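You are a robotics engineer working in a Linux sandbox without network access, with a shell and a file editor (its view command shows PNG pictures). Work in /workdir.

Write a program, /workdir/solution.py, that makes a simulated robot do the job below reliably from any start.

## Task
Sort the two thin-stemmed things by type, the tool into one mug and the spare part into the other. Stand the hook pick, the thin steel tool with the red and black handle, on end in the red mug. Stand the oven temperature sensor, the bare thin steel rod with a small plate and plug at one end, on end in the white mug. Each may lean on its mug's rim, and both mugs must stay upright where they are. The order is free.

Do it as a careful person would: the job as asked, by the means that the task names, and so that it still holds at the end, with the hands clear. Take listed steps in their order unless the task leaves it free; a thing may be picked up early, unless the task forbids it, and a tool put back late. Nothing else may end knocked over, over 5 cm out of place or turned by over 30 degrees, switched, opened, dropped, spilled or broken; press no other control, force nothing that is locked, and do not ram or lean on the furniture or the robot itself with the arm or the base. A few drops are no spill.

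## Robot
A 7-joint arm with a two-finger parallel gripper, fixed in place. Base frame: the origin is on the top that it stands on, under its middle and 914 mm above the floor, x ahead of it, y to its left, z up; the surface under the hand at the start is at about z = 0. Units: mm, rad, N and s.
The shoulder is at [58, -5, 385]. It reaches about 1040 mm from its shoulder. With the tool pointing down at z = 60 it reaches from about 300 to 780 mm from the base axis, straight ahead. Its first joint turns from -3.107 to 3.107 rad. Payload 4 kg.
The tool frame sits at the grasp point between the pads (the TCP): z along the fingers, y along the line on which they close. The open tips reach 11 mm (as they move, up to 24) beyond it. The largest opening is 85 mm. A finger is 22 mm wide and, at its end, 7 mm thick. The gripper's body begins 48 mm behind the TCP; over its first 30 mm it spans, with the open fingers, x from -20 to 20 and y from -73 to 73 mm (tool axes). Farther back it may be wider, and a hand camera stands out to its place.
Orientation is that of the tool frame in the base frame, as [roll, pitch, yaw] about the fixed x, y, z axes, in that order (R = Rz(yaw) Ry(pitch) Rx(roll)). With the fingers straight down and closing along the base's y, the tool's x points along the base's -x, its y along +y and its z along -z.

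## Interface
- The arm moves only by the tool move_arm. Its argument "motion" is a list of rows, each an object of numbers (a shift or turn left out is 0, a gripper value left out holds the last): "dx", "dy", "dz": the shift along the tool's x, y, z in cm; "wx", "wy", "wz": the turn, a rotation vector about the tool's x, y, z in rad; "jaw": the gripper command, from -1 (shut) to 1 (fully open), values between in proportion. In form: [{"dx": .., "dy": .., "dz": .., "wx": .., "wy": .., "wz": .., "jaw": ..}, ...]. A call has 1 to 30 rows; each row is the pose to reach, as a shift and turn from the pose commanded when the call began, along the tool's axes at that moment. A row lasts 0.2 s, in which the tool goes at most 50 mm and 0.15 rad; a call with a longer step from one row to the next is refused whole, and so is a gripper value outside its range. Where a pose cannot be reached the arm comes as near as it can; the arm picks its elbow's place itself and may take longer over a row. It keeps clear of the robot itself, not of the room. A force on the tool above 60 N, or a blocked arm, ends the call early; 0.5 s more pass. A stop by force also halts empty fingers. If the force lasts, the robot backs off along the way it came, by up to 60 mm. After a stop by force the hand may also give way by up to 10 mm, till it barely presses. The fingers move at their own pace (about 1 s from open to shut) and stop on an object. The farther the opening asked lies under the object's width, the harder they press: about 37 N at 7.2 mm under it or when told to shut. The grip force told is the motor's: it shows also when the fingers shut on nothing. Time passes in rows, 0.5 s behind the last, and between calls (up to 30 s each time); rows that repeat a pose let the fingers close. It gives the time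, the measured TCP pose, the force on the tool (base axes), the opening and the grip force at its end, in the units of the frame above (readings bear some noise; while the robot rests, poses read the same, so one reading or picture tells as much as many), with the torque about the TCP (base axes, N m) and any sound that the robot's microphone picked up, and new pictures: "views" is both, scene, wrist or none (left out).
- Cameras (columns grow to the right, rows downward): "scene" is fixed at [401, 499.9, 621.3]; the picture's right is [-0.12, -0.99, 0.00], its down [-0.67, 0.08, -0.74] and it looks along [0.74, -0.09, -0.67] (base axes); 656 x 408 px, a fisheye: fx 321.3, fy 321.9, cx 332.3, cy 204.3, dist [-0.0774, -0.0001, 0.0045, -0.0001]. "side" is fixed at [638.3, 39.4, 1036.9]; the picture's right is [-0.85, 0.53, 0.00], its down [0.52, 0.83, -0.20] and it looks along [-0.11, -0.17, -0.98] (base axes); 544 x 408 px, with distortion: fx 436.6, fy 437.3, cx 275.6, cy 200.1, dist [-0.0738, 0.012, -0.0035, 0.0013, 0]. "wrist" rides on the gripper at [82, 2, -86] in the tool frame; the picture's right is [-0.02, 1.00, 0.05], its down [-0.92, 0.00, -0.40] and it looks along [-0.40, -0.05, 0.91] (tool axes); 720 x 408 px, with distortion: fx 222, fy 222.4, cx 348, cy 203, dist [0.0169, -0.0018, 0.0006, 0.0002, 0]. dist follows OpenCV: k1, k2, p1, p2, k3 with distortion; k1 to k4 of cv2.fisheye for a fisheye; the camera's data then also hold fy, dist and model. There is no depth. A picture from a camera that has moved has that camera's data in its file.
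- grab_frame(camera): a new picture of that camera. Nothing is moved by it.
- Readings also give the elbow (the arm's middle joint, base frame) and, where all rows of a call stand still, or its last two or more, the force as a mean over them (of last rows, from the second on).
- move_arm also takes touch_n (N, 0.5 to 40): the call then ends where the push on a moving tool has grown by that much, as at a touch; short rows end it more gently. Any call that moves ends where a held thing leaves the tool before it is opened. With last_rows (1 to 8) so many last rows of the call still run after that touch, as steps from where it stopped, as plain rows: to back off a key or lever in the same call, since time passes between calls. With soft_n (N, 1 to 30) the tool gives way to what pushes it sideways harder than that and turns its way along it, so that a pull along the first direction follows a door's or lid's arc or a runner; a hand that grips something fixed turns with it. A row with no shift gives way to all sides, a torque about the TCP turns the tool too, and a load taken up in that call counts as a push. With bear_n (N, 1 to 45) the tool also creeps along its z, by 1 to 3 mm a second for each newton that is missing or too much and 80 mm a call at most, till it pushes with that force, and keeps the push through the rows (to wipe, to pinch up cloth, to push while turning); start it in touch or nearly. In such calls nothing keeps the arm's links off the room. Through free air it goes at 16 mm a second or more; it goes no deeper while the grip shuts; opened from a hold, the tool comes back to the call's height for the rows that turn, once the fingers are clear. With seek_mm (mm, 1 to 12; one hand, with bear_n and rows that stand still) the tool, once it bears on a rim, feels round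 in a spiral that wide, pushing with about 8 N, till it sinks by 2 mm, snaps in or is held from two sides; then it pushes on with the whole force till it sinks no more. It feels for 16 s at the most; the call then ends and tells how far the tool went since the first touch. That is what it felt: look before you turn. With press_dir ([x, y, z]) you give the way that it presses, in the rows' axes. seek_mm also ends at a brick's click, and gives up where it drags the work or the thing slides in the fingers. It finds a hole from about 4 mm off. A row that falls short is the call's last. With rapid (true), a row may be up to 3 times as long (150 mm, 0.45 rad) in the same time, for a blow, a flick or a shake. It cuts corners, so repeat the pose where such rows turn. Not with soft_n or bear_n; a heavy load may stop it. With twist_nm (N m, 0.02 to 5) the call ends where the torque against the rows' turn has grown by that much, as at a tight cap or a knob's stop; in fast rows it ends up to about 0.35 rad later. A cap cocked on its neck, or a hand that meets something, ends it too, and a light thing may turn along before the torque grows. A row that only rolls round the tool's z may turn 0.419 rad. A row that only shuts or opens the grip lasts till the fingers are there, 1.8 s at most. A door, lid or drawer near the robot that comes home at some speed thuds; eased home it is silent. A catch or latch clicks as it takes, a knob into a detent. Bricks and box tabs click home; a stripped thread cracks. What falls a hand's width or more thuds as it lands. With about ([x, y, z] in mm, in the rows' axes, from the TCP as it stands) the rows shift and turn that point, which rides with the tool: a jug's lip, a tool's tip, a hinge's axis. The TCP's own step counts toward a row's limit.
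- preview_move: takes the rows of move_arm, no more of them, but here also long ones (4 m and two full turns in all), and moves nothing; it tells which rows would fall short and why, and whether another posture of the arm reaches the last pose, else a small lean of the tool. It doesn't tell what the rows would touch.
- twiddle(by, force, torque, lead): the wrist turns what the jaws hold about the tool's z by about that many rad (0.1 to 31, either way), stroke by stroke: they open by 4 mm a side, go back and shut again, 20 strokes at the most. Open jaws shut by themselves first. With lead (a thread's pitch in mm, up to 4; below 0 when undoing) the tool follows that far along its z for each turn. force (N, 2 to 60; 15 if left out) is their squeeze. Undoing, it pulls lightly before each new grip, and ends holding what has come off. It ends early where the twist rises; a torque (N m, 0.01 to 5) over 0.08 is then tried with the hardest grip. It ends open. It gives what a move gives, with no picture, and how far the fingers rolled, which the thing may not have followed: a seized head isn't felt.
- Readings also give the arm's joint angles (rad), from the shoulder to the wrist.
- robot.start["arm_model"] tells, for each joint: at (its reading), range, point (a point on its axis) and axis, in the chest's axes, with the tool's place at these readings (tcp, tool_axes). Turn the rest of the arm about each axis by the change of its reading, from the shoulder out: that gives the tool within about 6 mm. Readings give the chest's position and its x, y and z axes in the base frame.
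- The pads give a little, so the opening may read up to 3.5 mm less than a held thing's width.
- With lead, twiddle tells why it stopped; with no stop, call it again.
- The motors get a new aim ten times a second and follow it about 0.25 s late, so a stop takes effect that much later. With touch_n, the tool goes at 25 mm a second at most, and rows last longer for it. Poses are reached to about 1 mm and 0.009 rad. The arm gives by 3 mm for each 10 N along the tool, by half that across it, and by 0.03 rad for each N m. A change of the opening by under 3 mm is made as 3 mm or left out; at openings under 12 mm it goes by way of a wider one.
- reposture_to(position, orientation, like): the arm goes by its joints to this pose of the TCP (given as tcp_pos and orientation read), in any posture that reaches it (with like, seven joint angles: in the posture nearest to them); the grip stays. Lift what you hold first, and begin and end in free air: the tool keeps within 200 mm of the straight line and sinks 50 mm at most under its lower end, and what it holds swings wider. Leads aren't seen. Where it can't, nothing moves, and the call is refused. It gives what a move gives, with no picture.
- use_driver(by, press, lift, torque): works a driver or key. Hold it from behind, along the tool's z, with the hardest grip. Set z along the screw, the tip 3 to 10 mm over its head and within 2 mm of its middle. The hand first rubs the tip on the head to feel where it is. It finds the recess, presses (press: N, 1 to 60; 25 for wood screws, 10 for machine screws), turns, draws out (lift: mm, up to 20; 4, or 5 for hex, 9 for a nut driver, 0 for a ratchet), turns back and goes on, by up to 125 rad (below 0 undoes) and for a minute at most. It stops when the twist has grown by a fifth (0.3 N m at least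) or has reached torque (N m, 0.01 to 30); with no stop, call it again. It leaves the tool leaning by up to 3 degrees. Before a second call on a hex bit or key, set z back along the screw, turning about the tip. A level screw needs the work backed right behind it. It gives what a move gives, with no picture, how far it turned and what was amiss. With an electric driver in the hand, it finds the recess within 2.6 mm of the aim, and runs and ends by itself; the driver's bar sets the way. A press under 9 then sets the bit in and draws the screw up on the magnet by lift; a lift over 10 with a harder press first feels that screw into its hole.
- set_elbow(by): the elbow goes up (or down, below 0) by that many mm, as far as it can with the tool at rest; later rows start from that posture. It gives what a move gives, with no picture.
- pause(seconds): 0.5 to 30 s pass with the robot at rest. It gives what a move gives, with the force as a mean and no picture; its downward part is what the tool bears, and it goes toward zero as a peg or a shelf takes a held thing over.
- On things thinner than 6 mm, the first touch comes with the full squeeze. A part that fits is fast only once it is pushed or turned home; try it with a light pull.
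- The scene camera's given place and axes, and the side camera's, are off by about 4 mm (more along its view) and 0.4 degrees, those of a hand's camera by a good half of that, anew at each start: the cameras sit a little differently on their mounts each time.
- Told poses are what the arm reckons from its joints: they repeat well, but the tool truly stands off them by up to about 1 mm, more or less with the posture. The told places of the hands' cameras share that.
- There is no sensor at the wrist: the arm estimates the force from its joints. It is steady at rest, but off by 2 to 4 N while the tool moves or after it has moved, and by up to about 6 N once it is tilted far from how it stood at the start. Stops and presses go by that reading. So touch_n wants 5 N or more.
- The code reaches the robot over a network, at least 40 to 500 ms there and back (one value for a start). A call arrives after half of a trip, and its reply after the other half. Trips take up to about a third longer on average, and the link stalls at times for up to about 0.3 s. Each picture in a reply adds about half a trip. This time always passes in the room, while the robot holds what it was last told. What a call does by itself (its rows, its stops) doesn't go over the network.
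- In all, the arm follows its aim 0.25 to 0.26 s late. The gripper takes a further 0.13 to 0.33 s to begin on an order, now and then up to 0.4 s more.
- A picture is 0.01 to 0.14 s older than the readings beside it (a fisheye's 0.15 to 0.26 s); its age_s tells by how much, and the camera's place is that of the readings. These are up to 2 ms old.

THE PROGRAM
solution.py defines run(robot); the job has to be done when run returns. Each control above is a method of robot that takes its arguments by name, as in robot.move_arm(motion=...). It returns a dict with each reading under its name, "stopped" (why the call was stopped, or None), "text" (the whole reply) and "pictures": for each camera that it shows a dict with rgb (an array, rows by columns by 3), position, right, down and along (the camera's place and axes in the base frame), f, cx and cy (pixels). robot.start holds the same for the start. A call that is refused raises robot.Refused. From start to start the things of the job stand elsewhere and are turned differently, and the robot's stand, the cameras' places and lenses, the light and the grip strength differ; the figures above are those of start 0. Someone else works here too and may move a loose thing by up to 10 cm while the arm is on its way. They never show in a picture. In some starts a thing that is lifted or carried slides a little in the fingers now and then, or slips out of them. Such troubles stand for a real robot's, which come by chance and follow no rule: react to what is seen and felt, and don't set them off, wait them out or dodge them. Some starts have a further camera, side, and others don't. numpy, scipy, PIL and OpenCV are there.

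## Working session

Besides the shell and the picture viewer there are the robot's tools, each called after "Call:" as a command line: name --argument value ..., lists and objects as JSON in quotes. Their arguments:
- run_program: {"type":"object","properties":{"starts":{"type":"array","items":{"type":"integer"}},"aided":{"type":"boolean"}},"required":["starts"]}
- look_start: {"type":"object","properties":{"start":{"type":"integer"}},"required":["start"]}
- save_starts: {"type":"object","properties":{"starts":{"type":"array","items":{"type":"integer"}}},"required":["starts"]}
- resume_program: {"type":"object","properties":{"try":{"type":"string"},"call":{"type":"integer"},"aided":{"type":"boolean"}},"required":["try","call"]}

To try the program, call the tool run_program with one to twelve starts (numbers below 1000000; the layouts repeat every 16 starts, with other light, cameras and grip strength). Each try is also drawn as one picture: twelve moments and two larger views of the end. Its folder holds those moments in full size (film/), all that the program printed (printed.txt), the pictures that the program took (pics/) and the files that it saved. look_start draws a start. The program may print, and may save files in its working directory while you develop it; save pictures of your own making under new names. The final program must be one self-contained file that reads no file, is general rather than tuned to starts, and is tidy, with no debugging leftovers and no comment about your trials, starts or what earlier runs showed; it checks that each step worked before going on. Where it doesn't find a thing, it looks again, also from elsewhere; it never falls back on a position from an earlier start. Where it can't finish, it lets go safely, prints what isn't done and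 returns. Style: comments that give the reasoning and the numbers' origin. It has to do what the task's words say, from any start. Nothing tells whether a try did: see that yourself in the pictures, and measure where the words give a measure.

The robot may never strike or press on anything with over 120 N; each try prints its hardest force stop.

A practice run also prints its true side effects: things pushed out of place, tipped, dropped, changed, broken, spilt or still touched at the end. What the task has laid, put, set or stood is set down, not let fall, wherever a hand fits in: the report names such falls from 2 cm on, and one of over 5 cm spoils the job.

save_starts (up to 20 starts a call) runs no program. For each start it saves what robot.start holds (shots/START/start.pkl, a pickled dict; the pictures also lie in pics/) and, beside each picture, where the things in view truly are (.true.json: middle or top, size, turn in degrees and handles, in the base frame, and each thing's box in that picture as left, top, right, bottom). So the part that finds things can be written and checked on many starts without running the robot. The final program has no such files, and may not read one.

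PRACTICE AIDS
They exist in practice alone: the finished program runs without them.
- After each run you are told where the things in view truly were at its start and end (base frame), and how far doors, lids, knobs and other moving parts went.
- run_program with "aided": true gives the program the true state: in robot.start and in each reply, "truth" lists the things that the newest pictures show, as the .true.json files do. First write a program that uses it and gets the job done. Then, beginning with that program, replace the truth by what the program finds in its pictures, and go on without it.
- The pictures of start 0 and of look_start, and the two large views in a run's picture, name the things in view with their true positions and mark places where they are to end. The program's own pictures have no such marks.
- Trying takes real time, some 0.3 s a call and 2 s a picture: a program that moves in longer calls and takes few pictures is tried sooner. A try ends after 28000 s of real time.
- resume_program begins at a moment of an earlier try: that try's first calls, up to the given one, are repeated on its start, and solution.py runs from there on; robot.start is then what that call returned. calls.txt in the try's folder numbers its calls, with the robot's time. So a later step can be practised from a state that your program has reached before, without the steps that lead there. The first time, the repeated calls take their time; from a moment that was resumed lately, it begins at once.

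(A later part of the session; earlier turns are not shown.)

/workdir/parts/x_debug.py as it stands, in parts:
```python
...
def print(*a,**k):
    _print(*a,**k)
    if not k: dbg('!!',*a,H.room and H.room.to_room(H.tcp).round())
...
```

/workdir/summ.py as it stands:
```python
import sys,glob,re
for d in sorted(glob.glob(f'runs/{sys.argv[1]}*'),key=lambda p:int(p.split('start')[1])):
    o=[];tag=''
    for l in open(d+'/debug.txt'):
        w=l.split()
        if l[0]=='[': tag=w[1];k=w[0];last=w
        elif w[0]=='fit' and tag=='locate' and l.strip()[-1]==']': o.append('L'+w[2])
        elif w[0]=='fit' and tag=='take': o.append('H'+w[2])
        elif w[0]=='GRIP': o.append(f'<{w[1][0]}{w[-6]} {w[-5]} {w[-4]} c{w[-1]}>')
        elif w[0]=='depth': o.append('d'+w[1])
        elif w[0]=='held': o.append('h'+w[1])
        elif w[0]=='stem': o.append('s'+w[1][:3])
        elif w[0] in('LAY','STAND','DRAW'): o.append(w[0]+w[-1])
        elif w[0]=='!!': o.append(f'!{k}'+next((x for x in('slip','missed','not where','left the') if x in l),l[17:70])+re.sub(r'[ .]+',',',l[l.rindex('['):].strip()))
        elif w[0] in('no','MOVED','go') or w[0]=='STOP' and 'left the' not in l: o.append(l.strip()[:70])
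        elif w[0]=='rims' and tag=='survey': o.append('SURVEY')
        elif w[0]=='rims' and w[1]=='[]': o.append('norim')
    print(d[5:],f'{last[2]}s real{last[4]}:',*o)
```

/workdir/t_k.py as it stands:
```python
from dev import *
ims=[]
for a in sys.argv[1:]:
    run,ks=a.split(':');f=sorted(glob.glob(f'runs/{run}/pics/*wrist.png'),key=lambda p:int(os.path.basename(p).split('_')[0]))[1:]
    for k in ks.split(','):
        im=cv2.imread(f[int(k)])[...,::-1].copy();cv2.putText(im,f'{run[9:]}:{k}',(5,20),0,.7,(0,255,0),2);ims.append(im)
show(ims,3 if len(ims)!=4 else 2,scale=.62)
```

Call:
run_program --starts '[39,20,21,30,31,29,25,17,34,35,40,4]' --aided true

```text
start 39: the program ran to its end; ended at 295 s after 120 calls; force stops 0; side effects: none; picture: runs/012_start39/film.png
truly, at the start (base frame, mm): hook pick middle [215.0, -540.0, 3.0], turned -134.0 degrees; mug middle [271.0, -251.0, 40.0], turned 127.0 degrees; oven temperature sensor middle [358.0, -678.0, -1.0], turned 112.0 degrees; mug middle [117.0, -366.0, 40.0], turned 108.0 degrees; driver chuck middle [325.0, -309.0, 191.0], turned to -0.0 degrees (shut 0.0, open 360.0); driver trigger middle [387.0, -328.0, 148.0], slid to -0.0 (shut 0.0, open 7.0); impact driver middle [405.0, -334.0, 133.0], turned 163.0 degrees; battery pack middle [410.0, -335.0, 13.0], turned 163.0 degrees; knob bezel middle [453.0, -438.0, -3.0], turned -180.0 degrees; range knob middle [410.0, -459.0, 7.0], turned 165.0 degrees; knob bezel middle [535.0, -461.0, -3.0], turned -140.0 degrees; range knob middle [429.0, -550.0, 7.0], turned 105.0 degrees
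truly, at the end (base frame, mm): hook pick middle [247.0, -252.0, 100.0], turned 167.0 degrees; mug middle [271.0, -251.0, 40.0], turned 127.0 degrees; oven temperature sensor middle [95.0, -384.0, 80.0], turned 0.0 degrees; mug middle [117.0, -366.0, 40.0], turned 108.0 degrees; driver chuck middle [325.0, -309.0, 191.0], turned to -0.0 degrees (shut 0.0, open 360.0); driver trigger middle [387.0, -328.0, 148.0], slid to -0.0 (shut 0.0, open 7.0); impact driver middle [405.0, -334.0, 133.0], turned 163.0 degrees; battery pack middle [410.0, -335.0, 13.0], turned 163.0 degrees; knob bezel middle [453.0, -438.0, -3.0], turned -180.0 degrees; range knob middle [410.0, -459.0, 7.0], turned 165.0 degrees; knob bezel middle [535.0, -461.0, -3.0], turned -140.0 degrees; range knob middle [429.0, -550.0, 7.0], turned 105.0 degrees
truly, parts that move: driver chuck turns from 0 (shut) to 360 (open) degrees: -0 at the start, -0 to -0 on the way, -0 at the end; driver trigger slides from 0 (shut) to 7 (open) mm: -0 at the start, -0 to -0 on the way, -0 at the end; direction switch slides from -4 (shut) to 4 (open) mm: -4 at the start, -4 to -4 on the way, -4 at the end; battery pack release button turns from 0 (shut) to 14 (open) degrees: -0 at the start, -0 to -0 on the way, -0 at the end; pliers handle turns from 0 (shut) to 32 (open) degrees: -0 at the start, -0 to -0 on the way, -0 at the end; pan drawer slides from 0 (shut) to 400 (open) mm: 0 at the start, 0 to 0 on the way, 0 at the end; corkscrew button slides from 0 (shut) to 2 (open) mm: -0 at the start, -0 to -0 on the way, -0 at the end; outlet reset button slides from 0 (shut) to 2 (open) mm: 0 at the start, 0 to 0 on the way, 0 at the end

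start 20: the program ran to its end; ended at 248 s after 99 calls; force stops 0; side effects: none; picture: runs/012_start20/film.png
truly, at the start (base frame, mm): hook pick middle [296.0, -499.0, 9.0], turned -130.0 degrees; mug middle [291.0, -214.0, 47.0], turned 150.0 degrees; oven temperature sensor middle [343.0, -635.0, 5.0], turned -140.0 degrees; mug middle [151.0, -344.0, 47.0], turned 146.0 degrees; driver chuck middle [400.0, -191.0, 197.0], turned to 0.0 degrees (shut 0.0, open 360.0); direction switch middle [449.0, -260.0, 173.0], slid to -4.0 (shut -4.0, open 4.0); driver trigger middle [435.0, -246.0, 154.0], slid to -0.0 (shut 0.0, open 7.0); impact driver middle [445.0, -262.0, 140.0], turned 123.0 degrees; battery pack middle [448.0, -266.0, 19.0], turned 123.0 degrees
truly, at the end (base frame, mm): hook pick middle [297.0, -187.0, 107.0], turned 106.0 degrees; mug middle [291.0, -214.0, 47.0], turned 150.0 degrees; oven temperature sensor middle [137.0, -354.0, 89.0], turned 0.0 degrees; mug middle [151.0, -344.0, 47.0], turned 146.0 degrees; driver chuck middle [400.0, -191.0, 197.0], turned to 0.0 degrees (shut 0.0, open 360.0); direction switch middle [449.0, -260.0, 173.0], slid to -4.0 (shut -4.0, open 4.0); driver trigger middle [435.0, -246.0, 154.0], slid to -0.0 (shut 0.0, open 7.0); impact driver middle [445.0, -262.0, 140.0], turned 123.0 degrees; battery pack middle [448.0, -266.0, 19.0], turned 123.0 degrees
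truly, parts that move: driver chuck turns from 0 (shut) to 360 (open) degrees: 0 at the start, 0 to 0 on the way, 0 at the end; direction switch slides from -4 (shut) to 4 (open) mm: -4 at the start, -4 to -4 on the way, -4 at the end; driver trigger slides from 0 (shut) to 7 (open) mm: -0 at the start, -0 to -0 on the way, -0 at the end; plate wall cupboard door turns from 0 (shut) to 105 (open) degrees: 0 at the start, 0 to 0 on the way, 0 at the end; battery pack release button turns from 0 (shut) to 14 (open) degrees: -0 at the start, -0 to -0 on the way, -0 at the end; pliers handle turns from 0 (shut) to 32 (open) degrees: -0 at the start, -0 to -0 on the way, -0 at the end; microwave start key slides from 0 (shut) to 2 (open) mm: -0 at the start, -0 to -0 on the way, -0 at the end; microwave nine key slides from 0 (shut) to 2 (open) mm: -0 at the start, -0 to -0 on the way, -0 at the end
Looking again: the oven temperature sensor is not where it was.

start 21: the program ran to its end; ended at 429 s after 155 calls; force stops 0; side effects: none; picture: runs/012_start21/film.png
truly, at the start (base frame, mm): hook pick middle [679.0, -111.0, 6.0], turned -73.0 degrees; mug middle [507.0, 116.0, 44.0], turned -39.0 degrees; oven temperature sensor middle [834.0, -134.0, 2.0], turned -104.0 degrees; mug middle [496.0, -100.0, 44.0], turned 121.0 degrees; driver chuck middle [554.0, 147.0, 194.0], turned to -0.0 degrees (shut 0.0, open 360.0); driver trigger middle [618.0, 155.0, 151.0], slid to -0.0 (shut 0.0, open 7.0); impact driver middle [638.0, 157.0, 137.0], turned -173.0 degrees; milk frother middle [361.0, -384.0, 165.0], turned 173.0 degrees; battery pack middle [642.0, 158.0, 16.0], turned -173.0 degrees; range knob middle [753.0, 21.0, 11.0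], turned -113.0 degrees
truly, at the end (base frame, mm): hook pick middle [463.0, 106.0, 105.0], turned -147.0 degrees; mug middle [507.0, 116.0, 44.0], turned -39.0 degrees; oven temperature sensor middle [479.0, -133.0, 90.0], turned 30.0 degrees; mug middle [496.0, -100.0, 44.0], turned 121.0 degrees; driver chuck middle [554.0, 147.0, 194.0], turned to -0.0 degrees (shut 0.0, open 360.0); driver trigger middle [618.0, 155.0, 151.0], slid to -0.0 (shut 0.0, open 7.0); impact driver middle [638.0, 157.0, 137.0], turned -173.0 degrees; milk frother middle [361.0, -384.0, 165.0], turned 173.0 degrees; battery pack middle [642.0, 158.0, 16.0], turned -173.0 degrees; range knob middle [753.0, 21.0, 11.0], turned -113.0 degrees
truly, parts that move: driver chuck turns from 0 (shut) to 360 (open) degrees: -0 at the start, -0 to -0 on the way, -0 at the end; driver trigger slides from 0 (shut) to 7 (open) mm: -0 at the start, -0 to -0 on the way, -0 at the end; direction switch slides from -4 (shut) to 4 (open) mm: -4 at the start, -4 to -4 on the way, -4 at the end; microwave start key slides from 0 (shut) to 2 (open) mm: -0 at the start, -0 to -0 on the way, -0 at the end; microwave nine key slides from 0 (shut) to 2 (open) mm: -0 at the start, -0 to -0 on the way, -0 at the end; microwave six key slides from 0 (shut) to 2 (open) mm: -0 at the start, -0 to -0 on the way, -0 at the end; microwave zero key slides from 0 (shut) to 2 (open) mm: -0 at the start, -0 to -0 on the way, -0 at the end; battery pack release button turns from 0 (shut) to 14 (open) degrees: -0 at the start, -0 to -0 on the way, -0 at the end
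Looking again: the fingers missed the oven temperature sensor.
Looking again: the oven temperature sensor slipped out of the fingers.

start 30: the program ran to its end; ended at 249 s after 95 calls; force stops 0; side effects: none; picture: runs/012_start30/film.png
truly, at the start (base frame, mm): hook pick middle [319.0, -487.0, 7.0], turned -124.0 degrees; mug middle [327.0, -205.0, 44.0], turned -53.0 degrees; oven temperature sensor middle [381.0, -635.0, 3.0], turned 158.0 degrees; mug middle [146.0, -338.0, 44.0], turned 60.0 degrees; driver chuck middle [381.0, -257.0, 195.0], turned to -0.0 degrees (shut 0.0, open 360.0); direction switch middle [465.0, -271.0, 171.0], slid to -4.0 (shut -4.0, open 4.0); driver trigger middle [444.0, -271.0, 152.0], slid to -0.0 (shut 0.0, open 7.0); impact driver middle [463.0, -275.0, 138.0], turned 168.0 degrees; battery pack middle [468.0, -276.0, 17.0], turned 168.0 degrees; battery pack release button middle [523.0, -288.0, 24.0], turned to -0.0 degrees (shut 0.0, open 14.0)
truly, at the end (base frame, mm): hook pick middle [280.0, -181.0, 105.0], turned 167.0 degrees; mug middle [327.0, -205.0, 44.0], turned -53.0 degrees; oven temperature sensor middle [111.0, -341.0, 87.0], turned -30.0 degrees; mug middle [146.0, -338.0, 44.0], turned 60.0 degrees; driver chuck middle [381.0, -257.0, 195.0], turned to -0.0 degrees (shut 0.0, open 360.0); direction switch middle [465.0, -271.0, 171.0], slid to -4.0 (shut -4.0, open 4.0); driver trigger middle [444.0, -271.0, 152.0], slid to -0.0 (shut 0.0, open 7.0); impact driver middle [463.0, -275.0, 138.0], turned 168.0 degrees; battery pack middle [468.0, -276.0, 17.0], turned 168.0 degrees; battery pack release button middle [523.0, -288.0, 24.0], turned to -0.0 degrees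 (shut 0.0, open 14.0)
truly, parts that move: driver chuck turns from 0 (shut) to 360 (open) degrees: -0 at the start, -0 to -0 on the way, -0 at the end; direction switch slides from -4 (shut) to 4 (open) mm: -4 at the start, -4 to -4 on the way, -4 at the end; driver trigger slides from 0 (shut) to 7 (open) mm: -0 at the start, -0 to -0 on the way, -0 at the end; battery pack release button turns from 0 (shut) to 14 (open) degrees: -0 at the start, -0 to -0 on the way, -0 at the end; pliers handle turns from 0 (shut) to 32 (open) degrees: 0 at the start, 0 to 0 on the way, 0 at the end; pan drawer slides from 0 (shut) to 400 (open) mm: 0 at the start, 0 to 0 on the way, 0 at the end; frother whisk turns from 0 (shut) to 360 (open) degrees: 0 at the start, 0 to 0 on the way, 0 at the end; outlet test button slides from 0 (shut) to 2 (open) mm: -0 at the start, -0 to -0 on the way, -0 at the end

start 31: the program ran to its end; ended at 205 s after 91 calls; force stops 0; side effects: none; picture: runs/012_start31/film.png
truly, at the start (base frame, mm): hook pick middle [559.0, -212.0, 7.0], turned -86.0 degrees; mug middle [379.0, -43.0, 45.0], turned -119.0 degrees; oven temperature sensor middle [740.0, -220.0, 3.0], turned -106.0 degrees; mug middle [354.0, -166.0, 45.0], turned 180.0 degrees; driver chuck middle [464.0, 29.0, 195.0], turned to -0.0 degrees (shut 0.0, open 360.0); direction switch middle [547.0, 45.0, 171.0], slid to -4.0 (shut -4.0, open 4.0); driver trigger middle [528.0, 39.0, 152.0], slid to -0.0 (shut 0.0, open 7.0); impact driver middle [547.0, 41.0, 138.0], turned -172.0 degrees; battery pack middle [551.0, 42.0, 17.0], turned -172.0 degrees; knob bezel middle [653.0, 25.0, 1.0], turned -130.0 degrees; range knob middle [622.0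, -76.0, 12.0], turned -149.0 degrees; range knob middle [700.0, -27.0, 12.0], turned 138.0 degrees; knob bezel middle [758.0, 53.0, 1.0], turned -94.0 degrees; pliers middle [757.0, -3.0, 4.0], turned 144.0 degrees
truly, at the end (base frame, mm): hook pick middle [350.0, -33.0, 104.0], turned -170.0 degrees; mug middle [379.0, -43.0, 45.0], turned -119.0 degrees; oven temperature sensor middle [348.0, -181.0, 87.0], turned 30.0 degrees; mug middle [354.0, -166.0, 45.0], turned 180.0 degrees; driver chuck middle [464.0, 29.0, 195.0], turned to -0.0 degrees (shut 0.0, open 360.0); direction switch middle [547.0, 45.0, 171.0], slid to -4.0 (shut -4.0, open 4.0); driver trigger middle [528.0, 39.0, 152.0], slid to -0.0 (shut 0.0, open 7.0); impact driver middle [547.0, 41.0, 138.0], turned -172.0 degrees; battery pack middle [551.0, 42.0, 17.0], turned -172.0 degrees; knob bezel middle [653.0, 25.0, 1.0], turned -130.0 degrees; range knob middle [622.0, -76.0, 12.0], turned -149.0 degrees; range knob middle [700.0, -27.0, 12.0], turned 138.0 degrees; knob bezel middle [758.0, 53.0, 1.0], turned -94.0 degrees; pliers middle [757.0, -3.0, 4.0], turned 144.0 degrees
truly, parts that move: driver chuck turns from 0 (shut) to 360 (open) degrees: -0 at the start, -0 to -0 on the way, -0 at the end; direction switch slides from -4 (shut) to 4 (open) mm: -4 at the start, -4 to -4 on the way, -4 at the end; driver trigger slides from 0 (shut) to 7 (open) mm: -0 at the start, -0 to -0 on the way, -0 at the end; microwave start key slides from 0 (shut) to 2 (open) mm: -0 at the start, -0 to -0 on the way, -0 at the end; battery pack release button turns from 0 (shut) to 14 (open) degrees: -0 at the start, -0 to -0 on the way, -0 at the end; microwave nine key slides from 0 (shut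) to 2 (open) mm: -0 at the start, -0 to -0 on the way, -0 at the end; microwave zero key slides from 0 (shut) to 2 (open) mm: -0 at the start, -0 to -0 on the way, -0 at the end; microwave six key slides from 0 (shut) to 2 (open) mm: -0 at the start, -0 to -0 on the way, -0 at the end

start 29: the program ran to its end; ended at 335 s after 127 calls; force stops 0; side effects: none; picture: runs/012_start29/film.png
truly, at the start (base frame, mm): hook pick middle [642.0, -176.0, 0.0], turned -63.0 degrees; mug middle [446.0, -11.0, 38.0], turned -122.0 degrees; oven temperature sensor middle [846.0, -213.0, -4.0], turned 83.0 degrees; mug middle [432.0, -143.0, 38.0], turned -177.0 degrees; driver chuck middle [580.0, 36.0, 188.0], turned to -0.0 degrees (shut 0.0, open 360.0); driver trigger middle [630.0, 77.0, 145.0], slid to -0.0 (shut 0.0, open 7.0); impact driver middle [645.0, 90.0, 131.0], turned -141.0 degrees; range knob middle [676.0, -11.0, 4.0], turned -118.0 degrees; battery pack middle [648.0, 93.0, 10.0], turned -141.0 degrees; milk frother middle [309.0, -445.0, 159.0], turned 159.0 degrees; knob bezel middle [735.0, 43.0, -6.0], turned -157.0 degrees; range knob middle [777.0, -20.0, 4.0], turned 150.0 degrees
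truly, at the end (base frame, mm): hook pick middle [451.0, -33.0, 97.0], turned -100.0 degrees; mug middle [446.0, -10.0, 38.0], turned -122.0 degrees; oven temperature sensor middle [424.0, -155.0, 80.0], turned 31.0 degrees; mug middle [432.0, -143.0, 38.0], turned -177.0 degrees; driver chuck middle [580.0, 36.0, 188.0], turned to -0.0 degrees (shut 0.0, open 360.0); driver trigger middle [630.0, 77.0, 145.0], slid to -0.0 (shut 0.0, open 7.0); impact driver middle [645.0, 90.0, 131.0], turned -141.0 degrees; range knob middle [676.0, -11.0, 4.0], turned -118.0 degrees; battery pack middle [648.0, 93.0, 10.0], turned -141.0 degrees; milk frother middle [309.0, -445.0, 159.0], turned 159.0 degrees; knob bezel middle [735.0, 43.0, -6.0], turned -157.0 degrees
truly, parts that move: driver chuck turns from 0 (shut) to 360 (open) degrees: -0 at the start, -0 to -0 on the way, -0 at the end; driver trigger slides from 0 (shut) to 7 (open) mm: -0 at the start, -0 to -0 on the way, -0 at the end; direction switch slides from -4 (shut) to 4 (open) mm: -4 at the start, -4 to -4 on the way, -4 at the end; microwave start key slides from 0 (shut) to 2 (open) mm: -0 at the start, -0 to -0 on the way, -0 at the end; microwave nine key slides from 0 (shut) to 2 (open) mm: -0 at the start, -0 to -0 on the way, -0 at the end; microwave six key slides from 0 (shut) to 2 (open) mm: -0 at the start, -0 to -0 on the way, -0 at the end; microwave zero key slides from 0 (shut) to 2 (open) mm: -0 at the start, -0 to -0 on the way, -0 at the end; microwave eight key slides from 0 (shut) to 2 (open) mm: -0 at the start, -0 to -0 on the way, -0 at the end
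Looking again: the oven temperature sensor slipped out of the fingers.

start 25: the program ran to its end; ended at 359 s after 139 calls; force stops 0; side effects: none; picture: runs/012_start25/film.png
truly, at the start (base frame, mm): hook pick middle [648.0, -253.0, 6.0], turned -79.0 degrees; mug middle [507.0, -25.0, 43.0], turned -64.0 degrees; oven temperature sensor middle [745.0, -285.0, 2.0], turned 101.0 degrees; mug middle [443.0, -254.0, 43.0], turned -166.0 degrees; driver chuck middle [543.0, 33.0, 194.0], turned to -0.0 degrees (shut 0.0, open 360.0); impact driver middle [624.0, 11.0, 136.0], turned 165.0 degrees; battery pack middle [629.0, 10.0, 16.0], turned 165.0 degrees; battery pack release button middle [683.0, -4.0, 23.0], turned to -0.0 degrees (shut 0.0, open 14.0); knob bezel middle [739.0, 27.0, 0.0], turned -168.0 degrees; range knob middle [735.0, -60.0, 11.0], turned -150.0 degrees
truly, at the end (base frame, mm): hook pick middle [468.0, -30.0, 103.0], turned -153.0 degrees; mug middle [507.0, -25.0, 43.0], turned -64.0 degrees; oven temperature sensor middle [467.0, -277.0, 85.0], turned 105.0 degrees; mug middle [443.0, -254.0, 43.0], turned -166.0 degrees; driver chuck middle [543.0, 33.0, 194.0], turned to -0.0 degrees (shut 0.0, open 360.0); impact driver middle [624.0, 11.0, 136.0], turned 165.0 degrees; battery pack middle [629.0, 10.0, 16.0], turned 165.0 degrees; battery pack release button middle [683.0, -4.0, 23.0], turned to -0.0 degrees (shut 0.0, open 14.0); knob bezel middle [739.0, 27.0, 0.0], turned -168.0 degrees; range knob middle [735.0, -60.0, 11.0], turned -150.0 degrees
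truly, parts that move: driver chuck turns from 0 (shut) to 360 (open) degrees: -0 at the start, -0 to -0 on the way, -0 at the end; battery pack release button turns from 0 (shut) to 14 (open) degrees: -0 at the start, -0 to -0 on the way, -0 at the end; direction switch slides from -4 (shut) to 4 (open) mm: -4 at the start, -4 to -4 on the way, -4 at the end; driver trigger slides from 0 (shut) to 7 (open) mm: -0 at the start, -0 to -0 on the way, -0 at the end; microwave start key slides from 0 (shut) to 2 (open) mm: -0 at the start, -0 to -0 on the way, -0 at the end; microwave nine key slides from 0 (shut) to 2 (open) mm: -0 at the start, -0 to -0 on the way, -0 at the end; microwave zero key slides from 0 (shut) to 2 (open) mm: -0 at the start, -0 to -0 on the way, -0 at the end; microwave six key slides from 0 (shut) to 2 (open) mm: -0 at the start, -0 to -0 on the way, -0 at the end
Looking again: the oven temperature sensor slipped out of the fingers.

start 17: the program ran to its end; ended at 257 s after 111 calls; force stops 0; side effects: none; picture: runs/012_start17/film.png
truly, at the start (base frame, mm): hook pick middle [591.0, -236.0, 7.0], turned -75.0 degrees; mug middle [470.0, 68.0, 44.0], turned -167.0 degrees; oven temperature sensor middle [769.0, -225.0, 3.0], turned 68.0 degrees; mug middle [458.0, -78.0, 44.0], turned 59.0 degrees; driver chuck middle [554.0, -16.0, 195.0], turned to -0.0 degrees (shut 0.0, open 360.0); direction switch middle [622.0, 35.0, 171.0], slid to -4.0 (shut -4.0, open 4.0); driver trigger middle [608.0, 20.0, 152.0], slid to -0.0 (shut 0.0, open 7.0); impact driver middle [624.0, 31.0, 137.0], turned -146.0 degrees; battery pack middle [628.0, 34.0, 17.0], turned -146.0 degrees; battery pack release button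 middle [674.0, 65.0, 24.0], turned to -0.0 degrees (shut 0.0, open 14.0); range knob middle [661.0, -73.0, 11.0], turned -142.0 degrees; knob bezel middle [695.0, 1.0, 1.0], turned -132.0 degrees; range knob middle [738.0, -53.0, 11.0], turned 136.0 degrees
truly, at the end (base frame, mm): hook pick middle [473.0, 37.0, 105.0], turned -113.0 degrees; mug middle [470.0, 68.0, 44.0], turned -167.0 degrees; oven temperature sensor middle [462.0, -118.0, 87.0], turned 120.0 degrees; mug middle [458.0, -78.0, 44.0], turned 59.0 degrees; driver chuck middle [554.0, -16.0, 195.0], turned to -0.0 degrees (shut 0.0, open 360.0); direction switch middle [622.0, 35.0, 171.0], slid to -4.0 (shut -4.0, open 4.0); driver trigger middle [608.0, 20.0, 152.0], slid to -0.0 (shut 0.0, open 7.0); impact driver middle [624.0, 31.0, 137.0], turned -146.0 degrees; battery pack middle [628.0, 34.0, 17.0], turned -146.0 degrees; battery pack release button middle [674.0, 65.0, 24.0], turned to -0.0 degrees (shut 0.0, open 14.0); range knob middle [661.0, -73.0, 11.0], turned -142.0 degrees; knob bezel middle [695.0, 1.0, 1.0], turned -132.0 degrees; range knob middle [738.0, -53.0, 11.0], turned 136.0 degrees
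truly, parts that move: driver chuck turns from 0 (shut) to 360 (open) degrees: -0 at the start, -0 to -0 on the way, -0 at the end; direction switch slides from -4 (shut) to 4 (open) mm: -4 at the start, -4 to -4 on the way, -4 at the end; driver trigger slides from 0 (shut) to 7 (open) mm: -0 at the start, -0 to -0 on the way, -0 at the end; battery pack release button turns from 0 (shut) to 14 (open) degrees: -0 at the start, -0 to -0 on the way, -0 at the end; microwave start key slides from 0 (shut) to 2 (open) mm: -0 at the start, -0 to -0 on the way, -0 at the end; microwave nine key slides from 0 (shut) to 2 (open) mm: -0 at the start, -0 to -0 on the way, -0 at the end; microwave zero key slides from 0 (shut) to 2 (open) mm: -0 at the start, -0 to -0 on the way, -0 at the end; microwave six key slides from 0 (shut) to 2 (open) mm: -0 at the start, -0 to -0 on the way, -0 at the end

start 34: the program ran to its end; ended at 354 s after 124 calls; force stops 0; side effects: none; picture: runs/012_start34/film.png
truly, at the start (base frame, mm): hook pick middle [697.0, -147.0, 9.0], turned -58.0 degrees; mug middle [511.0, 90.0, 47.0], turned -14.0 degrees; oven temperature sensor middle [799.0, -269.0, 5.0], turned 104.0 degrees; mug middle [482.0, -141.0, 47.0], turned -51.0 degrees; driver chuck middle [619.0, 60.0, 197.0], turned to -0.0 degrees (shut 0.0, open 360.0); driver trigger middle [669.0, 102.0, 154.0], slid to -0.0 (shut 0.0, open 7.0); impact driver middle [683.0, 115.0, 140.0], turned -139.0 degrees; milk frother middle [355.0, -416.0, 168.0], turned 158.0 degrees; corkscrew button middle [257.0, -386.0, 221.0], slid to -0.0 (shut 0.0, open 2.0); range knob middle [744.0, -22.0, 14.0], turned -138.0 degrees; battery pack middle [687.0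, 118.0, 19.0], turned -139.0 degrees; electric corkscrew middle [266.0, -399.0, 164.0], turned -145.0 degrees
truly, at the end (base frame, mm): hook pick middle [485.0, 60.0, 109.0], turned -103.0 degrees; mug middle [511.0, 90.0, 47.0], turned -14.0 degrees; oven temperature sensor middle [452.0, -150.0, 91.0], turned 45.0 degrees; mug middle [482.0, -141.0, 47.0], turned -51.0 degrees; driver chuck middle [619.0, 60.0, 197.0], turned to -0.0 degrees (shut 0.0, open 360.0); driver trigger middle [669.0, 102.0, 154.0], slid to -0.0 (shut 0.0, open 7.0); impact driver middle [683.0, 115.0, 140.0], turned -139.0 degrees; milk frother middle [355.0, -416.0, 168.0], turned 158.0 degrees; corkscrew button middle [257.0, -386.0, 221.0], slid to -0.0 (shut 0.0, open 2.0); range knob middle [744.0, -22.0, 14.0], turned -138.0 degrees; battery pack middle [687.0, 118.0, 19.0], turned -139.0 degrees; electric corkscrew middle [266.0, -399.0, 164.0], turned -145.0 degrees
truly, parts that move: driver chuck turns from 0 (shut) to 360 (open) degrees: -0 at the start, -0 to -0 on the way, -0 at the end; driver trigger slides from 0 (shut) to 7 (open) mm: -0 at the start, -0 to -0 on the way, -0 at the end; corkscrew button slides from 0 (shut) to 2 (open) mm: -0 at the start, -0 to -0 on the way, -0 at the end; direction switch slides from -4 (shut) to 4 (open) mm: -4 at the start, -4 to -4 on the way, -4 at the end; battery pack release button turns from 0 (shut) to 14 (open) degrees: -0 at the start, -0 to -0 on the way, -0 at the end; microwave start key slides from 0 (shut) to 2 (open) mm: -0 at the start, -0 to -0 on the way, -0 at the end; microwave nine key slides from 0 (shut) to 2 (open) mm: -0 at the start, -0 to -0 on the way, -0 at the end; microwave zero key slides from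 0 (shut) to 2 (open) mm: -0 at the start, -0 to -0 on the way, -0 at the end

start 35: the program ran to its end; ended at 342 s after 143 calls; force stops 0; side effects: none; picture: runs/012_start35/film.png
truly, at the start (base frame, mm): hook pick middle [679.0, -197.0, 8.0], turned -88.0 degrees; mug middle [520.0, 67.0, 45.0], turned -120.0 degrees; oven temperature sensor middle [826.0, -271.0, 4.0], turned 94.0 degrees; mug middle [472.0, -145.0, 45.0], turned -143.0 degrees; driver chuck middle [599.0, 91.0, 196.0], turned to -0.0 degrees (shut 0.0, open 360.0); driver trigger middle [664.0, 84.0, 153.0], slid to -0.0 (shut 0.0, open 7.0); impact driver middle [683.0, 82.0, 139.0], turned 174.0 degrees; battery pack middle [687.0, 82.0, 18.0], turned 174.0 degrees
truly, at the end (base frame, mm): hook pick middle [496.0, 67.0, 107.0], turned -150.0 degrees; mug middle [520.0, 67.0, 45.0], turned -120.0 degrees; oven temperature sensor middle [503.0, -159.0, 90.0], turned 120.0 degrees; mug middle [472.0, -145.0, 45.0], turned -143.0 degrees; driver chuck middle [599.0, 91.0, 196.0], turned to -0.0 degrees (shut 0.0, open 360.0); driver trigger middle [664.0, 84.0, 153.0], slid to -0.0 (shut 0.0, open 7.0); impact driver middle [683.0, 82.0, 139.0], turned 174.0 degrees; battery pack middle [687.0, 82.0, 18.0], turned 174.0 degrees
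truly, parts that move: driver chuck turns from 0 (shut) to 360 (open) degrees: -0 at the start, -0 to -0 on the way, -0 at the end; driver trigger slides from 0 (shut) to 7 (open) mm: -0 at the start, -0 to -0 on the way, -0 at the end; direction switch slides from -4 (shut) to 4 (open) mm: -4 at the start, -4 to -4 on the way, -4 at the end; microwave start key slides from 0 (shut) to 2 (open) mm: -0 at the start, -0 to -0 on the way, -0 at the end; microwave nine key slides from 0 (shut) to 2 (open) mm: -0 at the start, -0 to -0 on the way, -0 at the end; microwave six key slides from 0 (shut) to 2 (open) mm: -0 at the start, -0 to -0 on the way, -0 at the end; microwave zero key slides from 0 (shut) to 2 (open) mm: -0 at the start, -0 to -0 on the way, -0 at the end; microwave eight key slides from 0 (shut) to 2 (open) mm: -0 at the start, -0 to -0 on the way, -0 at the end
Looking again: the hook pick slipped out of the fingers.

start 40: the program ran to its end; ended at 381 s after 173 calls; force stops 0; side effects: none; picture: runs/012_start40/film.png
truly, at the start (base frame, mm): hook pick middle [311.0, -602.0, 5.0], turned -130.0 degrees; mug middle [357.0, -297.0, 42.0], turned 123.0 degrees; oven temperature sensor middle [295.0, -735.0, 1.0], turned 60.0 degrees; mug middle [155.0, -470.0, 42.0], turned 45.0 degrees; direction switch middle [487.0, -406.0, 169.0], slid to -4.0 (shut -4.0, open 4.0); driver chuck middle [403.0, -415.0, 193.0], turned to -0.0 degrees (shut 0.0, open 360.0); driver trigger middle [468.0, -412.0, 150.0], slid to -0.0 (shut 0.0, open 7.0); impact driver middle [487.0, -410.0, 136.0], turned -177.0 degrees
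truly, at the end (base frame, mm): hook pick middle [331.0, -323.0, 101.0], turned -163.0 degrees; mug middle [357.0, -297.0, 42.0], turned 123.0 degrees; oven temperature sensor middle [118.0, -497.0, 85.0], turned 30.0 degrees; mug middle [155.0, -470.0, 42.0], turned 45.0 degrees; direction switch middle [487.0, -406.0, 169.0], slid to -4.0 (shut -4.0, open 4.0); driver chuck middle [403.0, -415.0, 193.0], turned to -0.0 degrees (shut 0.0, open 360.0); driver trigger middle [468.0, -412.0, 150.0], slid to -0.0 (shut 0.0, open 7.0); impact driver middle [487.0, -410.0, 136.0], turned -177.0 degrees
truly, parts that move: direction switch slides from -4 (shut) to 4 (open) mm: -4 at the start, -4 to -4 on the way, -4 at the end; driver chuck turns from 0 (shut) to 360 (open) degrees: -0 at the start, -0 to -0 on the way, -0 at the end; driver trigger slides from 0 (shut) to 7 (open) mm: -0 at the start, -0 to -0 on the way, -0 at the end; battery pack release button turns from 0 (shut) to 14 (open) degrees: -0 at the start, -0 to -0 on the way, -0 at the end; plate wall cupboard door turns from 0 (shut) to 105 (open) degrees: 0 at the start, 0 to 0 on the way, 0 at the end; pliers handle turns from 0 (shut) to 32 (open) degrees: -0 at the start, -0 to -0 on the way, -0 at the end; pan drawer slides from 0 (shut) to 400 (open) mm: 0 at the start, 0 to 0 on the way, 0 at the end; frother whisk turns from 0 (shut) to 360 (open) degrees: 0 at the start, 0 to 0 on the way, 0 at the end
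Looking again: the hook pick slipped out of the fingers.
Looking again: a move ended early: the held thing left the tool; the commanded pose is now the measured one.
Looking again: the hook pick slipped out of the fingers.
Looking again: a move ended early: the held thing left the tool; the commanded pose is now the measured one.
Looking again: the hook pick slipped out of the fingers.

start 4: the program ran to its end; ended at 199 s after 92 calls; force stops 0; side effects: none; picture: runs/012_start4/film.png
truly, at the start (base frame, mm): hook pick middle [296.0, -499.0, 9.0], turned -130.0 degrees; mug middle [291.0, -214.0, 47.0], turned 150.0 degrees; oven temperature sensor middle [343.0, -635.0, 5.0], turned -140.0 degrees; mug middle [151.0, -344.0, 47.0], turned 146.0 degrees; driver chuck middle [400.0, -191.0, 197.0], turned to 0.0 degrees (shut 0.0, open 360.0); direction switch middle [449.0, -260.0, 173.0], slid to -4.0 (shut -4.0, open 4.0); driver trigger middle [435.0, -246.0, 154.0], slid to -0.0 (shut 0.0, open 7.0); impact driver middle [445.0, -262.0, 140.0], turned 123.0 degrees; battery pack middle [448.0, -266.0, 19.0], turned 123.0 degrees
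truly, at the end (base frame, mm): hook pick middle [292.0, -188.0, 105.0], turned 106.0 degrees; mug middle [291.0, -214.0, 47.0], turned 150.0 degrees; oven temperature sensor middle [138.0, -353.0, 88.0], turned 0.0 degrees; mug middle [151.0, -344.0, 47.0], turned 146.0 degrees; driver chuck middle [400.0, -191.0, 197.0], turned to 0.0 degrees (shut 0.0, open 360.0); direction switch middle [449.0, -260.0, 173.0], slid to -4.0 (shut -4.0, open 4.0); driver trigger middle [435.0, -246.0, 154.0], slid to -0.0 (shut 0.0, open 7.0); impact driver middle [445.0, -262.0, 140.0], turned 123.0 degrees; battery pack middle [448.0, -266.0, 19.0], turned 123.0 degrees
truly, parts that move: driver chuck turns from 0 (shut) to 360 (open) degrees: 0 at the start, 0 to 0 on the way, 0 at the end; direction switch slides from -4 (shut) to 4 (open) mm: -4 at the start, -4 to -4 on the way, -4 at the end; driver trigger slides from 0 (shut) to 7 (open) mm: -0 at the start, -0 to -0 on the way, -0 at the end; microwave start key slides from 0 (shut) to 2 (open) mm: -0 at the start, -0 to -0 on the way, -0 at the end; microwave nine key slides from 0 (shut) to 2 (open) mm: -0 at the start, -0 to -0 on the way, -0 at the end; microwave zero key slides from 0 (shut) to 2 (open) mm: -0 at the start, -0 to -0 on the way, -0 at the end; microwave six key slides from 0 (shut) to 2 (open) mm: -0 at the start, -0 to -0 on the way, -0 at the end; battery pack release button turns from 0 (shut) to 14 (open) degrees: -0 at the start, -0 to -0 on the way, -0 at the end
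```

```bash
cd /workdir; python summ.py 012
```

```text
012_start4 193.9s real290: SURVEY L0.67 <o125 p22 r0 c2924> H0.59 d9.1 h0.52 STAND488 h0.36 d-6.4 s1.2 s0.9 L0.99 <h125 p0 r16 c3954> H0.66 d-1.4 h0.74 STAND928 h0.63 d2.1 s0.8 s0.4 s1.0 s0.4
012_start17 233.3s real349: SURVEY L0.82 <o125 p0 r-8 c5957> H0.89 d-4.5 h0.60 STAND924 h0.53 d3.7 s0.9 s1.1 L1.01 <h125 p0 r16 c3989> H0.78 d-1.6 no route 0 no route 30 go took 9s h0.79 STAND995 h0.73 d4.9 s1.2 s1.1 s1.0 s1.2
012_start20 226.5s real333: SURVEY L0.90 <o125 p22 r0 c2944> H0.31 ![5]not where[,687,-358,66,] L0.39 L0.87 <o125 p22 r0 c2818> H0.73 d2.6 h0.58 STAND680 h0.59 d3.0 s1.1 s1.0 L0.98 <h125 p0 r16 c3911> H0.64 d-1.5 h0.80 STAND923 h0.65 d7.7 s1.1 s0.8 s1.2 s1.1
012_start21 423.1s real630: SURVEY L0.73 <o60 p15 r12 c4922> H0.53 d-0.6 ![6]missed[,794,-385,67,] L0.62 L0.59 <o60 p0 r16 c5744> H0.60 d-1.4 go took 4s LAY2596 d-0.4 L0.60 <o125 p22 r0 c2812> H0.69 d-0.9 ![13]slip[,394,-295,124,] L0.74 <o125 p0 r0 c5069> H0.69 d-0.8 h0.46 STAND1157 h0.55 d-6.7 s0.7 s0.3 s1.1 L0.88 <h125 p0 r12 c4728> H0.73 d-1.5 h0.83 STAND1553 h0.78 d-1.2 s1.1 s0.9 s1.0 s0.8
012_start25 339.6s real497: SURVEY L0.59 <o80 p-15 r0 c4132> H0.54 d3.7 ![6]slip[,762,-356,67,] L0.49 L0.53 <o100 p-30 r0 c4731> H0.67 d0.1 LAY2398 d0.2 L0.90 <o125 p22 r0 c2507> H0.70 d-0.2 h0.62 STAND523 h0.60 d1.0 s1.0 s1.2 L0.89 <h125 p0 r12 c5266> H0.85 d-1.4 go took 6s h0.85 STAND1714 h0.77 d3.7 s1.2 s0.8 s0.9 s1.3
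012_start29 331.0s real454: SURVEY L0.66 <o80 p0 r-16 c6661> H0.62 d8.3 LAY2589 d-1.5 L0.84 <o125 p22 r0 c2626> H0.72 d-0.0 ![9]slip[,566,-368,66,] L0.95 <o125 p22 r0 c2533> H0.72 d0.2 h0.55 STAND611 h0.40 d-1.5 s0.6 s1.0 L1.13 <h125 p0 r12 c3991> H0.97 d-0.8 h0.86 STAND864 h0.87 d4.1 s0.9 s0.8 s0.8 s0.6
012_start30 240.0s real338: SURVEY L0.59 <o125 p0 r8 c5217> H0.61 d-3.8 h0.40 STAND698 h0.50 d4.1 s0.6 s0.6 L0.90 <h125 p0 r16 c4332> H0.83 d-1.5 h0.75 STAND1136 h0.70 d3.7 s1.3 s1.3 s0.8 s0.4
012_start31 201.3s real281: SURVEY L0.99 <o125 p8 r4 c4332> H0.77 d-1.1 h0.52 STAND707 h0.55 d2.3 s1.2 s0.7 L1.11 <h125 p8 r20 c4392> H0.81 d-1.4 h0.83 STAND1289 h0.62 d5.8 s1.4 s1.2 s1.1 s0.9
012_start34 322.1s real470: SURVEY L0.60 <o100 p-30 r0 c4999> H0.55 d2.0 no route 0 no route 30 go took 8s LAY3961 d-0.1 L0.80 go took 5s <o125 p22 r0 c3069> H0.77 d-0.3 h0.44 STAND646 h0.31 STAND22 h0.34 d1.8 s0.6 s0.5 L0.86 <h125 p0 r12 c3893> H0.72 d-1.6 h0.86 STAND783 h0.82 d3.6 s1.1 s0.9 s0.8 s0.9 go took 11s
012_start35 319.8s real462: SURVEY L0.77 <o60 p-15 r-12 c5359> H0.62 d-3.0 no route 0 LAY2634 d-1.2 L0.89 <o125 p15 r0 c2868> H0.64 d0.2 h0.64 STAND639 h0.51 d-0.5 s0.4 s1.0 L1.09 <h125 p15 r-28 c4539> H0.92 d-3.3 ![16]slip[,643,-354,64,] L1.13 <h125 p15 r-28 c4706> H0.89 d-3.3 h0.86 STAND1744 h0.77 d7.0 s1.2 s0.7 s0.5 s0.9
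012_start39 288.8s real417: SURVEY L0.66 <o60 p0 r0 c4614> H0.76 d-1.7 LAY2212 d0.3 L0.85 <o125 p22 r0 c2620> H0.59 d0.8 h0.53 STAND490 h0.48 d3.5 s1.1 s0.6 L0.73 <h125 p0 r20 c4595> H0.73 d-2.1 no route 0 go took 8s h0.74 STAND1188 h0.72 d4.8 s1.2 s1.0 s1.1 s0.9
012_start40 365.2s real513: SURVEY L0.51 <o60 p-30 r0 c4517> H0.48 d1.6 LAY2374 d-2.8 L0.65 <o125 p15 r0 c2976> H0.69 d-0.0 h0.58 STAND611 h0.64 d0.4 s0.6 s0.8 L0.93 <h125 p0 r-20 c4141> H0.68 d-1.8 ![16]slip[,590,-316,92,] ![16]left the[,589,-316,91,] L0.83 L0.96 <h125 p0 r12 c3486> H0.65 d-1.2 ![20]slip[,594,-340,65,] ![20]left the[,593,-341,65,] L0.85 L0.93 <h125 p0 r16 c3642> H0.63 d-2.0 ![24]slip[,565,-374,65,] L0.90 <h125 p0 r16 c3624> H0.69 d-1.9 h0.85 STAND1028 h0.73 d4.1 s0.9 s0.5 s0.9 s0.9
```

```bash
cd /workdir && cat > t_h.py <<'EOF'
import glob,re,sys,numpy as np
E=[]
for d in sorted(sum([glob.glob(f'runs/{a}*') for a in sys.argv[1:]],[])):
    for l in open(d+'/debug.txt'):
        if l[0]=='[': k=l.split()[0]
        if l.startswith('  held'):
            n=[float(x) for x in re.findall(r'-?\d+\.?\d*',l)]
            if len(n)<10: continue
            e=np.array(n[4:7])-n[7:10];E.append(np.linalg.norm(e))
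            if n[0]<.42 or E[-1]>4.5 or np.linalg.norm(n[1:4])>5: print(d[5:],k,n[0],'d',n[1:4],'err',e,'tilt',n[-1])
print(len(E),np.percentile(E,[50,90,100]))
EOF
python t_h.py 009 010 012; python t_k.py 012_start34:9,10,11 012_start4:6,7,8
```

```text
009_start1 [16] 0.55 d [-3.8, 0.0, 10.0] err [ 2. -1. -2.] tilt 27.0
009_start1 [17] 0.35 d [-17.5, 0.0, 33.0] err [-1.  2. -1.] tilt 81.0
009_start1 [18] 0.29 d [-17.6, 0.0, 34.6] err [-1.  3. -1.] tilt 68.0
009_start1 [24] 0.82 d [0.3, 0.0, 6.3] err [-2.  2. -2.] tilt 14.0
009_start1 [25] 0.66 d [0.2, 0.0, 9.5] err [ 0.  0. -3.] tilt 74.0
009_start13 [24] 0.43 d [-1.1, 0.0, -2.6] err [4. 2. 1.] tilt 68.0
009_start14 [13] 0.58 d [-1.6, 0.0, 6.3] err [-1.  2.  1.] tilt 53.0
009_start14 [14] 0.55 d [-1.4, 0.0, 6.1] err [-2. -1.  2.] tilt 68.0
009_start14 [24] 0.78 d [-0.4, 0.0, 15.8] err [-2. -1. -2.] tilt 59.0
009_start14 [25] 0.78 d [-0.7, 0.0, 17.5] err [-1. -2. -2.] tilt 72.0
009_start15 [8] 0.53 d [-2.2, 0.0, 9.4] err [-1.  0.  3.] tilt 73.0
009_start15 [9] 0.54 d [-2.6, 0.0, 8.5] err [-1.  0.  4.] tilt 69.0
009_start15 [20] 0.56 d [5.4, 0.0, 18.5] err [  0.   3. -11.] tilt 101.0
009_start15 [21] 0.71 d [-1.1, 0.0, 11.4] err [ 1. -3. -2.] tilt 68.0
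009_start15 [22] 0.73 d [-0.5, 0.0, 9.2] err [ 0. -4. -2.] tilt 67.0
009_start23 [17] 0.79 d [-0.7, 0.0, 6.2] err [-1.  2. -1.] tilt 13.0
009_start4 [13] 0.43 d [-4.4, 0.0, 8.9] err [0. 4. 1.] tilt 41.0
009_start4 [14] 0.33 d [-3.3, 0.0, 14.4] err [-2. -1.  1.] tilt 69.0
009_start4 [21] 0.68 d [0.9, 0.0, 6.3] err [ 0. -3.  0.] tilt 84.0
009_start5 [23] 0.77 d [0.3, 0.0, 7.0] err [ 0. -2. -2.] tilt 15.0
009_start5 [24] 0.72 d [-0.4, 0.0, 10.0] err [ 0. -3.  0.] tilt 103.0
009_start9 [21] 0.58 d [0.5, 0.0, 0.3] err [ 3.  3. -2.] tilt 36.0
009_start9 [22] 0.5 d [-1.1, 0.0, 6.2] err [0. 0. 4.] tilt 74.0
009_start9 [29] 0.69 d [-0.0, 0.0, 5.3] err [ 3. -2. -2.] tilt 95.0
010_start18 [17] 0.47 d [-1.2, 0.0, 6.2] err [ 0. -1. -2.] tilt 71.0
010_start18 [23] 0.84 d [0.3, 0.0, 7.8] err [-3.  0. -1.] tilt 12.0
010_start18 [24] 0.69 d [0.8, 0.0, 6.3] err [ 0.  0. -4.] tilt 75.0
010_start22 [11] 0.6 d [-3.0, 0.0, 4.6] err [0. 0. 1.] tilt 72.0
010_start22 [17] 0.81 d [0.3, 0.0, 6.3] err [-3.  0. -1.] tilt 9.0
010_start22 [18] 0.63 d [0.7, 0.0, 9.6] err [-1. -2. -3.] tilt 76.0
010_start28 [37] 0.72 d [-1.1, 0.0, 23.4] err [-2.  1. -2.] tilt 92.0
010_start28 [38] 0.74 d [-0.4, 0.0, 20.4] err [-1. -2. -3.] tilt 78.0
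012_start17 [15] 0.73 d [0.4, 0.0, 6.3] err [ 1.  0. -2.] tilt 74.0
012_start20 [17] 0.8 d [-0.0, 0.0, 3.8] err [0. 6. 2.] tilt 30.0
012_start20 [18] 0.65 d [-0.0, 0.0, 1.3] err [-1. -1. -5.] tilt 72.0
012_start21 [17] 0.46 d [0.1, 0.0, 10.0] err [-3. -1. -2.] tilt 66.0
012_start21 [18] 0.55 d [-0.7, 0.0, 6.2] err [-1. -1.  4.] tilt 91.0
012_start21 [26] 0.78 d [1.0, 0.0, 1.3] err [ 0. -5.  1.] tilt 94.0
012_start25 [21] 0.85 d [-0.0, 0.0, 11.3] err [-1.  0. -1.] tilt 10.0
012_start25 [22] 0.77 d [0.5, 0.0, 11.3] err [ 1. -1. -1.] tilt 103.0
012_start29 [14] 0.4 d [-2.8, 0.0, 2.7] err [1. 2. 3.] tilt 71.0
012_start29 [20] 0.86 d [0.8, 0.0, 6.8] err [-1.  2. -2.] tilt 13.0
012_start29 [21] 0.87 d [0.3, 0.0, 7.5] err [ 0. -1. -2.] tilt 72.0
012_start30 [7] 0.4 d [0.0, 0.0, 0.0] err [-1. -1.  0.] tilt 64.0
012_start34 [10] 0.44 d [-6.0, 0.0, 12.8] err [1. 0. 1.] tilt 47.0
012_start34 [11] 0.31 d [-8.3, 0.0, 23.7] err [-3. -3. -4.] tilt 71.0
012_start34 [12] 0.34 d [-8.3, 0.0, 23.7] err [-3. -3. -4.] tilt 69.0
012_start34 [18] 0.86 d [0.4, 0.0, 5.8] err [-2.  0. -1.] tilt 6.0
012_start34 [19] 0.82 d [-0.3, 0.0, 8.7] err [ 0. -1. -2.] tilt 73.0
012_start35 [11] 0.51 d [-3.4, 0.0, 6.4] err [0. 1. 2.] tilt 73.0
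012_start35 [20] 0.86 d [-0.3, 0.0, 1.2] err [-4.  2. -1.] tilt 18.0
012_start35 [21] 0.77 d [-0.7, 0.0, 2.5] err [ 1. -1. -5.] tilt 77.0
012_start4 [7] 0.52 d [-0.3, 0.0, 0.7] err [2. 7. 2.] tilt 48.0
012_start4 [8] 0.36 d [-3.7, 0.0, 5.1] err [-3. -1.  9.] tilt 72.0
012_start4 [14] 0.74 d [0.9, 0.0, 6.3] err [-1.  0. -1.] tilt 10.0
012_start4 [15] 0.63 d [-0.3, 0.0, 8.7] err [0. 2. 0.] tilt 74.0
012_start40 [28] 0.85 d [-1.0, 0.0, 4.2] err [-1.  2. -4.] tilt 154.0
117 [ 3.          4.58257569 11.40175425]
```

View /workdir/v/a.png

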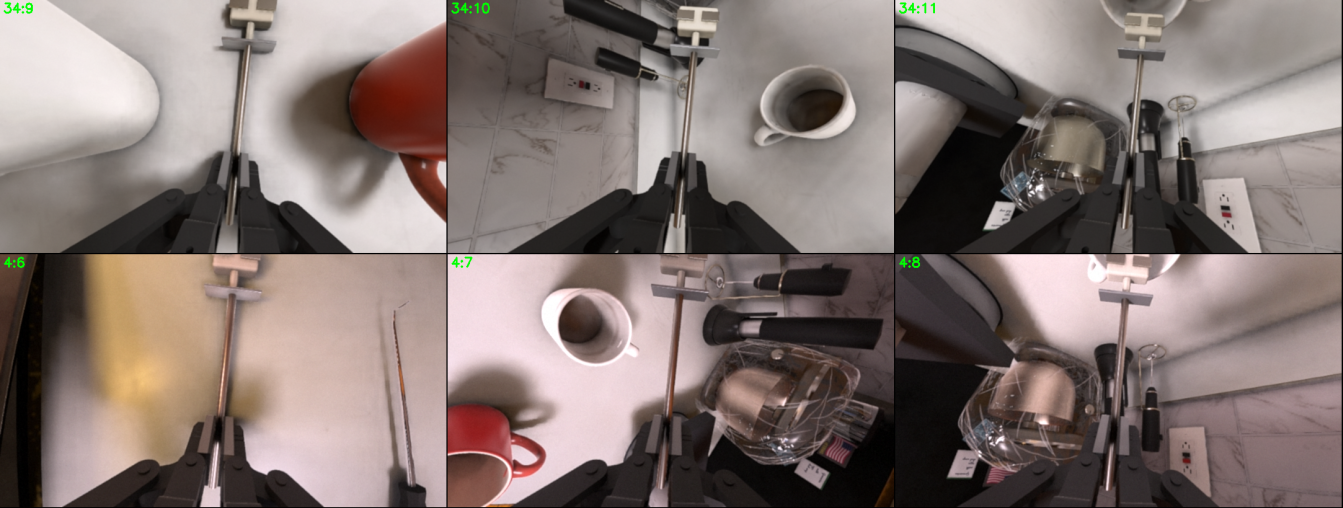

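Call:
save_starts --starts '[5000,5001,5002,5003,5004,5005,5006,5007,5008,5009,5010,5011,5012,5013,5014,5015,5016,5017,5018,5019]'

```text
shots/5000: start.pkl, pics/000_scene.true.json, pics/000_wrist.true.json, pics/000_side.true.json
shots/5001: start.pkl, pics/000_scene.true.json, pics/000_wrist.true.json, pics/000_side.true.json
shots/5002: start.pkl, pics/000_scene.true.json, pics/000_wrist.true.json, pics/000_side.true.json
shots/5003: start.pkl, pics/000_scene.true.json, pics/000_wrist.true.json, pics/000_side.true.json
shots/5004: start.pkl, pics/000_scene.true.json, pics/000_wrist.true.json, pics/000_side.true.json
shots/5005: start.pkl, pics/000_scene.true.json, pics/000_wrist.true.json, pics/000_side.true.json
shots/5006: start.pkl, pics/000_scene.true.json, pics/000_wrist.true.json, pics/000_side.true.json
shots/5007: start.pkl, pics/000_scene.true.json, pics/000_wrist.true.json, pics/000_side.true.json
shots/5008: start.pkl, pics/000_scene.true.json, pics/000_wrist.true.json, pics/000_side.true.json
shots/5009: start.pkl, pics/000_scene.true.json, pics/000_wrist.true.json, pics/000_side.true.json
shots/5010: start.pkl, pics/000_scene.true.json, pics/000_wrist.true.json, pics/000_side.true.json
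shots/5011: start.pkl, pics/000_scene.true.json, pics/000_wrist.true.json, pics/000_side.true.json
shots/5012: start.pkl, pics/000_scene.true.json, pics/000_wrist.true.json, pics/000_side.true.json
shots/5013: start.pkl, pics/000_scene.true.json, pics/000_wrist.true.json, pics/000_side.true.json
shots/5014: start.pkl, pics/000_scene.true.json, pics/000_wrist.true.json, pics/000_side.true.json
shots/5015: start.pkl, pics/000_scene.true.json, pics/000_wrist.true.json, pics/000_side.true.json
shots/5016: start.pkl, pics/000_scene.true.json, pics/000_wrist.true.json, pics/000_side.true.json
shots/5017: start.pkl, pics/000_scene.true.json, pics/000_wrist.true.json, pics/000_side.true.json
shots/5018: start.pkl, pics/000_scene.true.json, pics/000_wrist.true.json, pics/000_side.true.json
shots/5019: start.pkl, pics/000_scene.true.json, pics/000_wrist.true.json, pics/000_side.true.json
```

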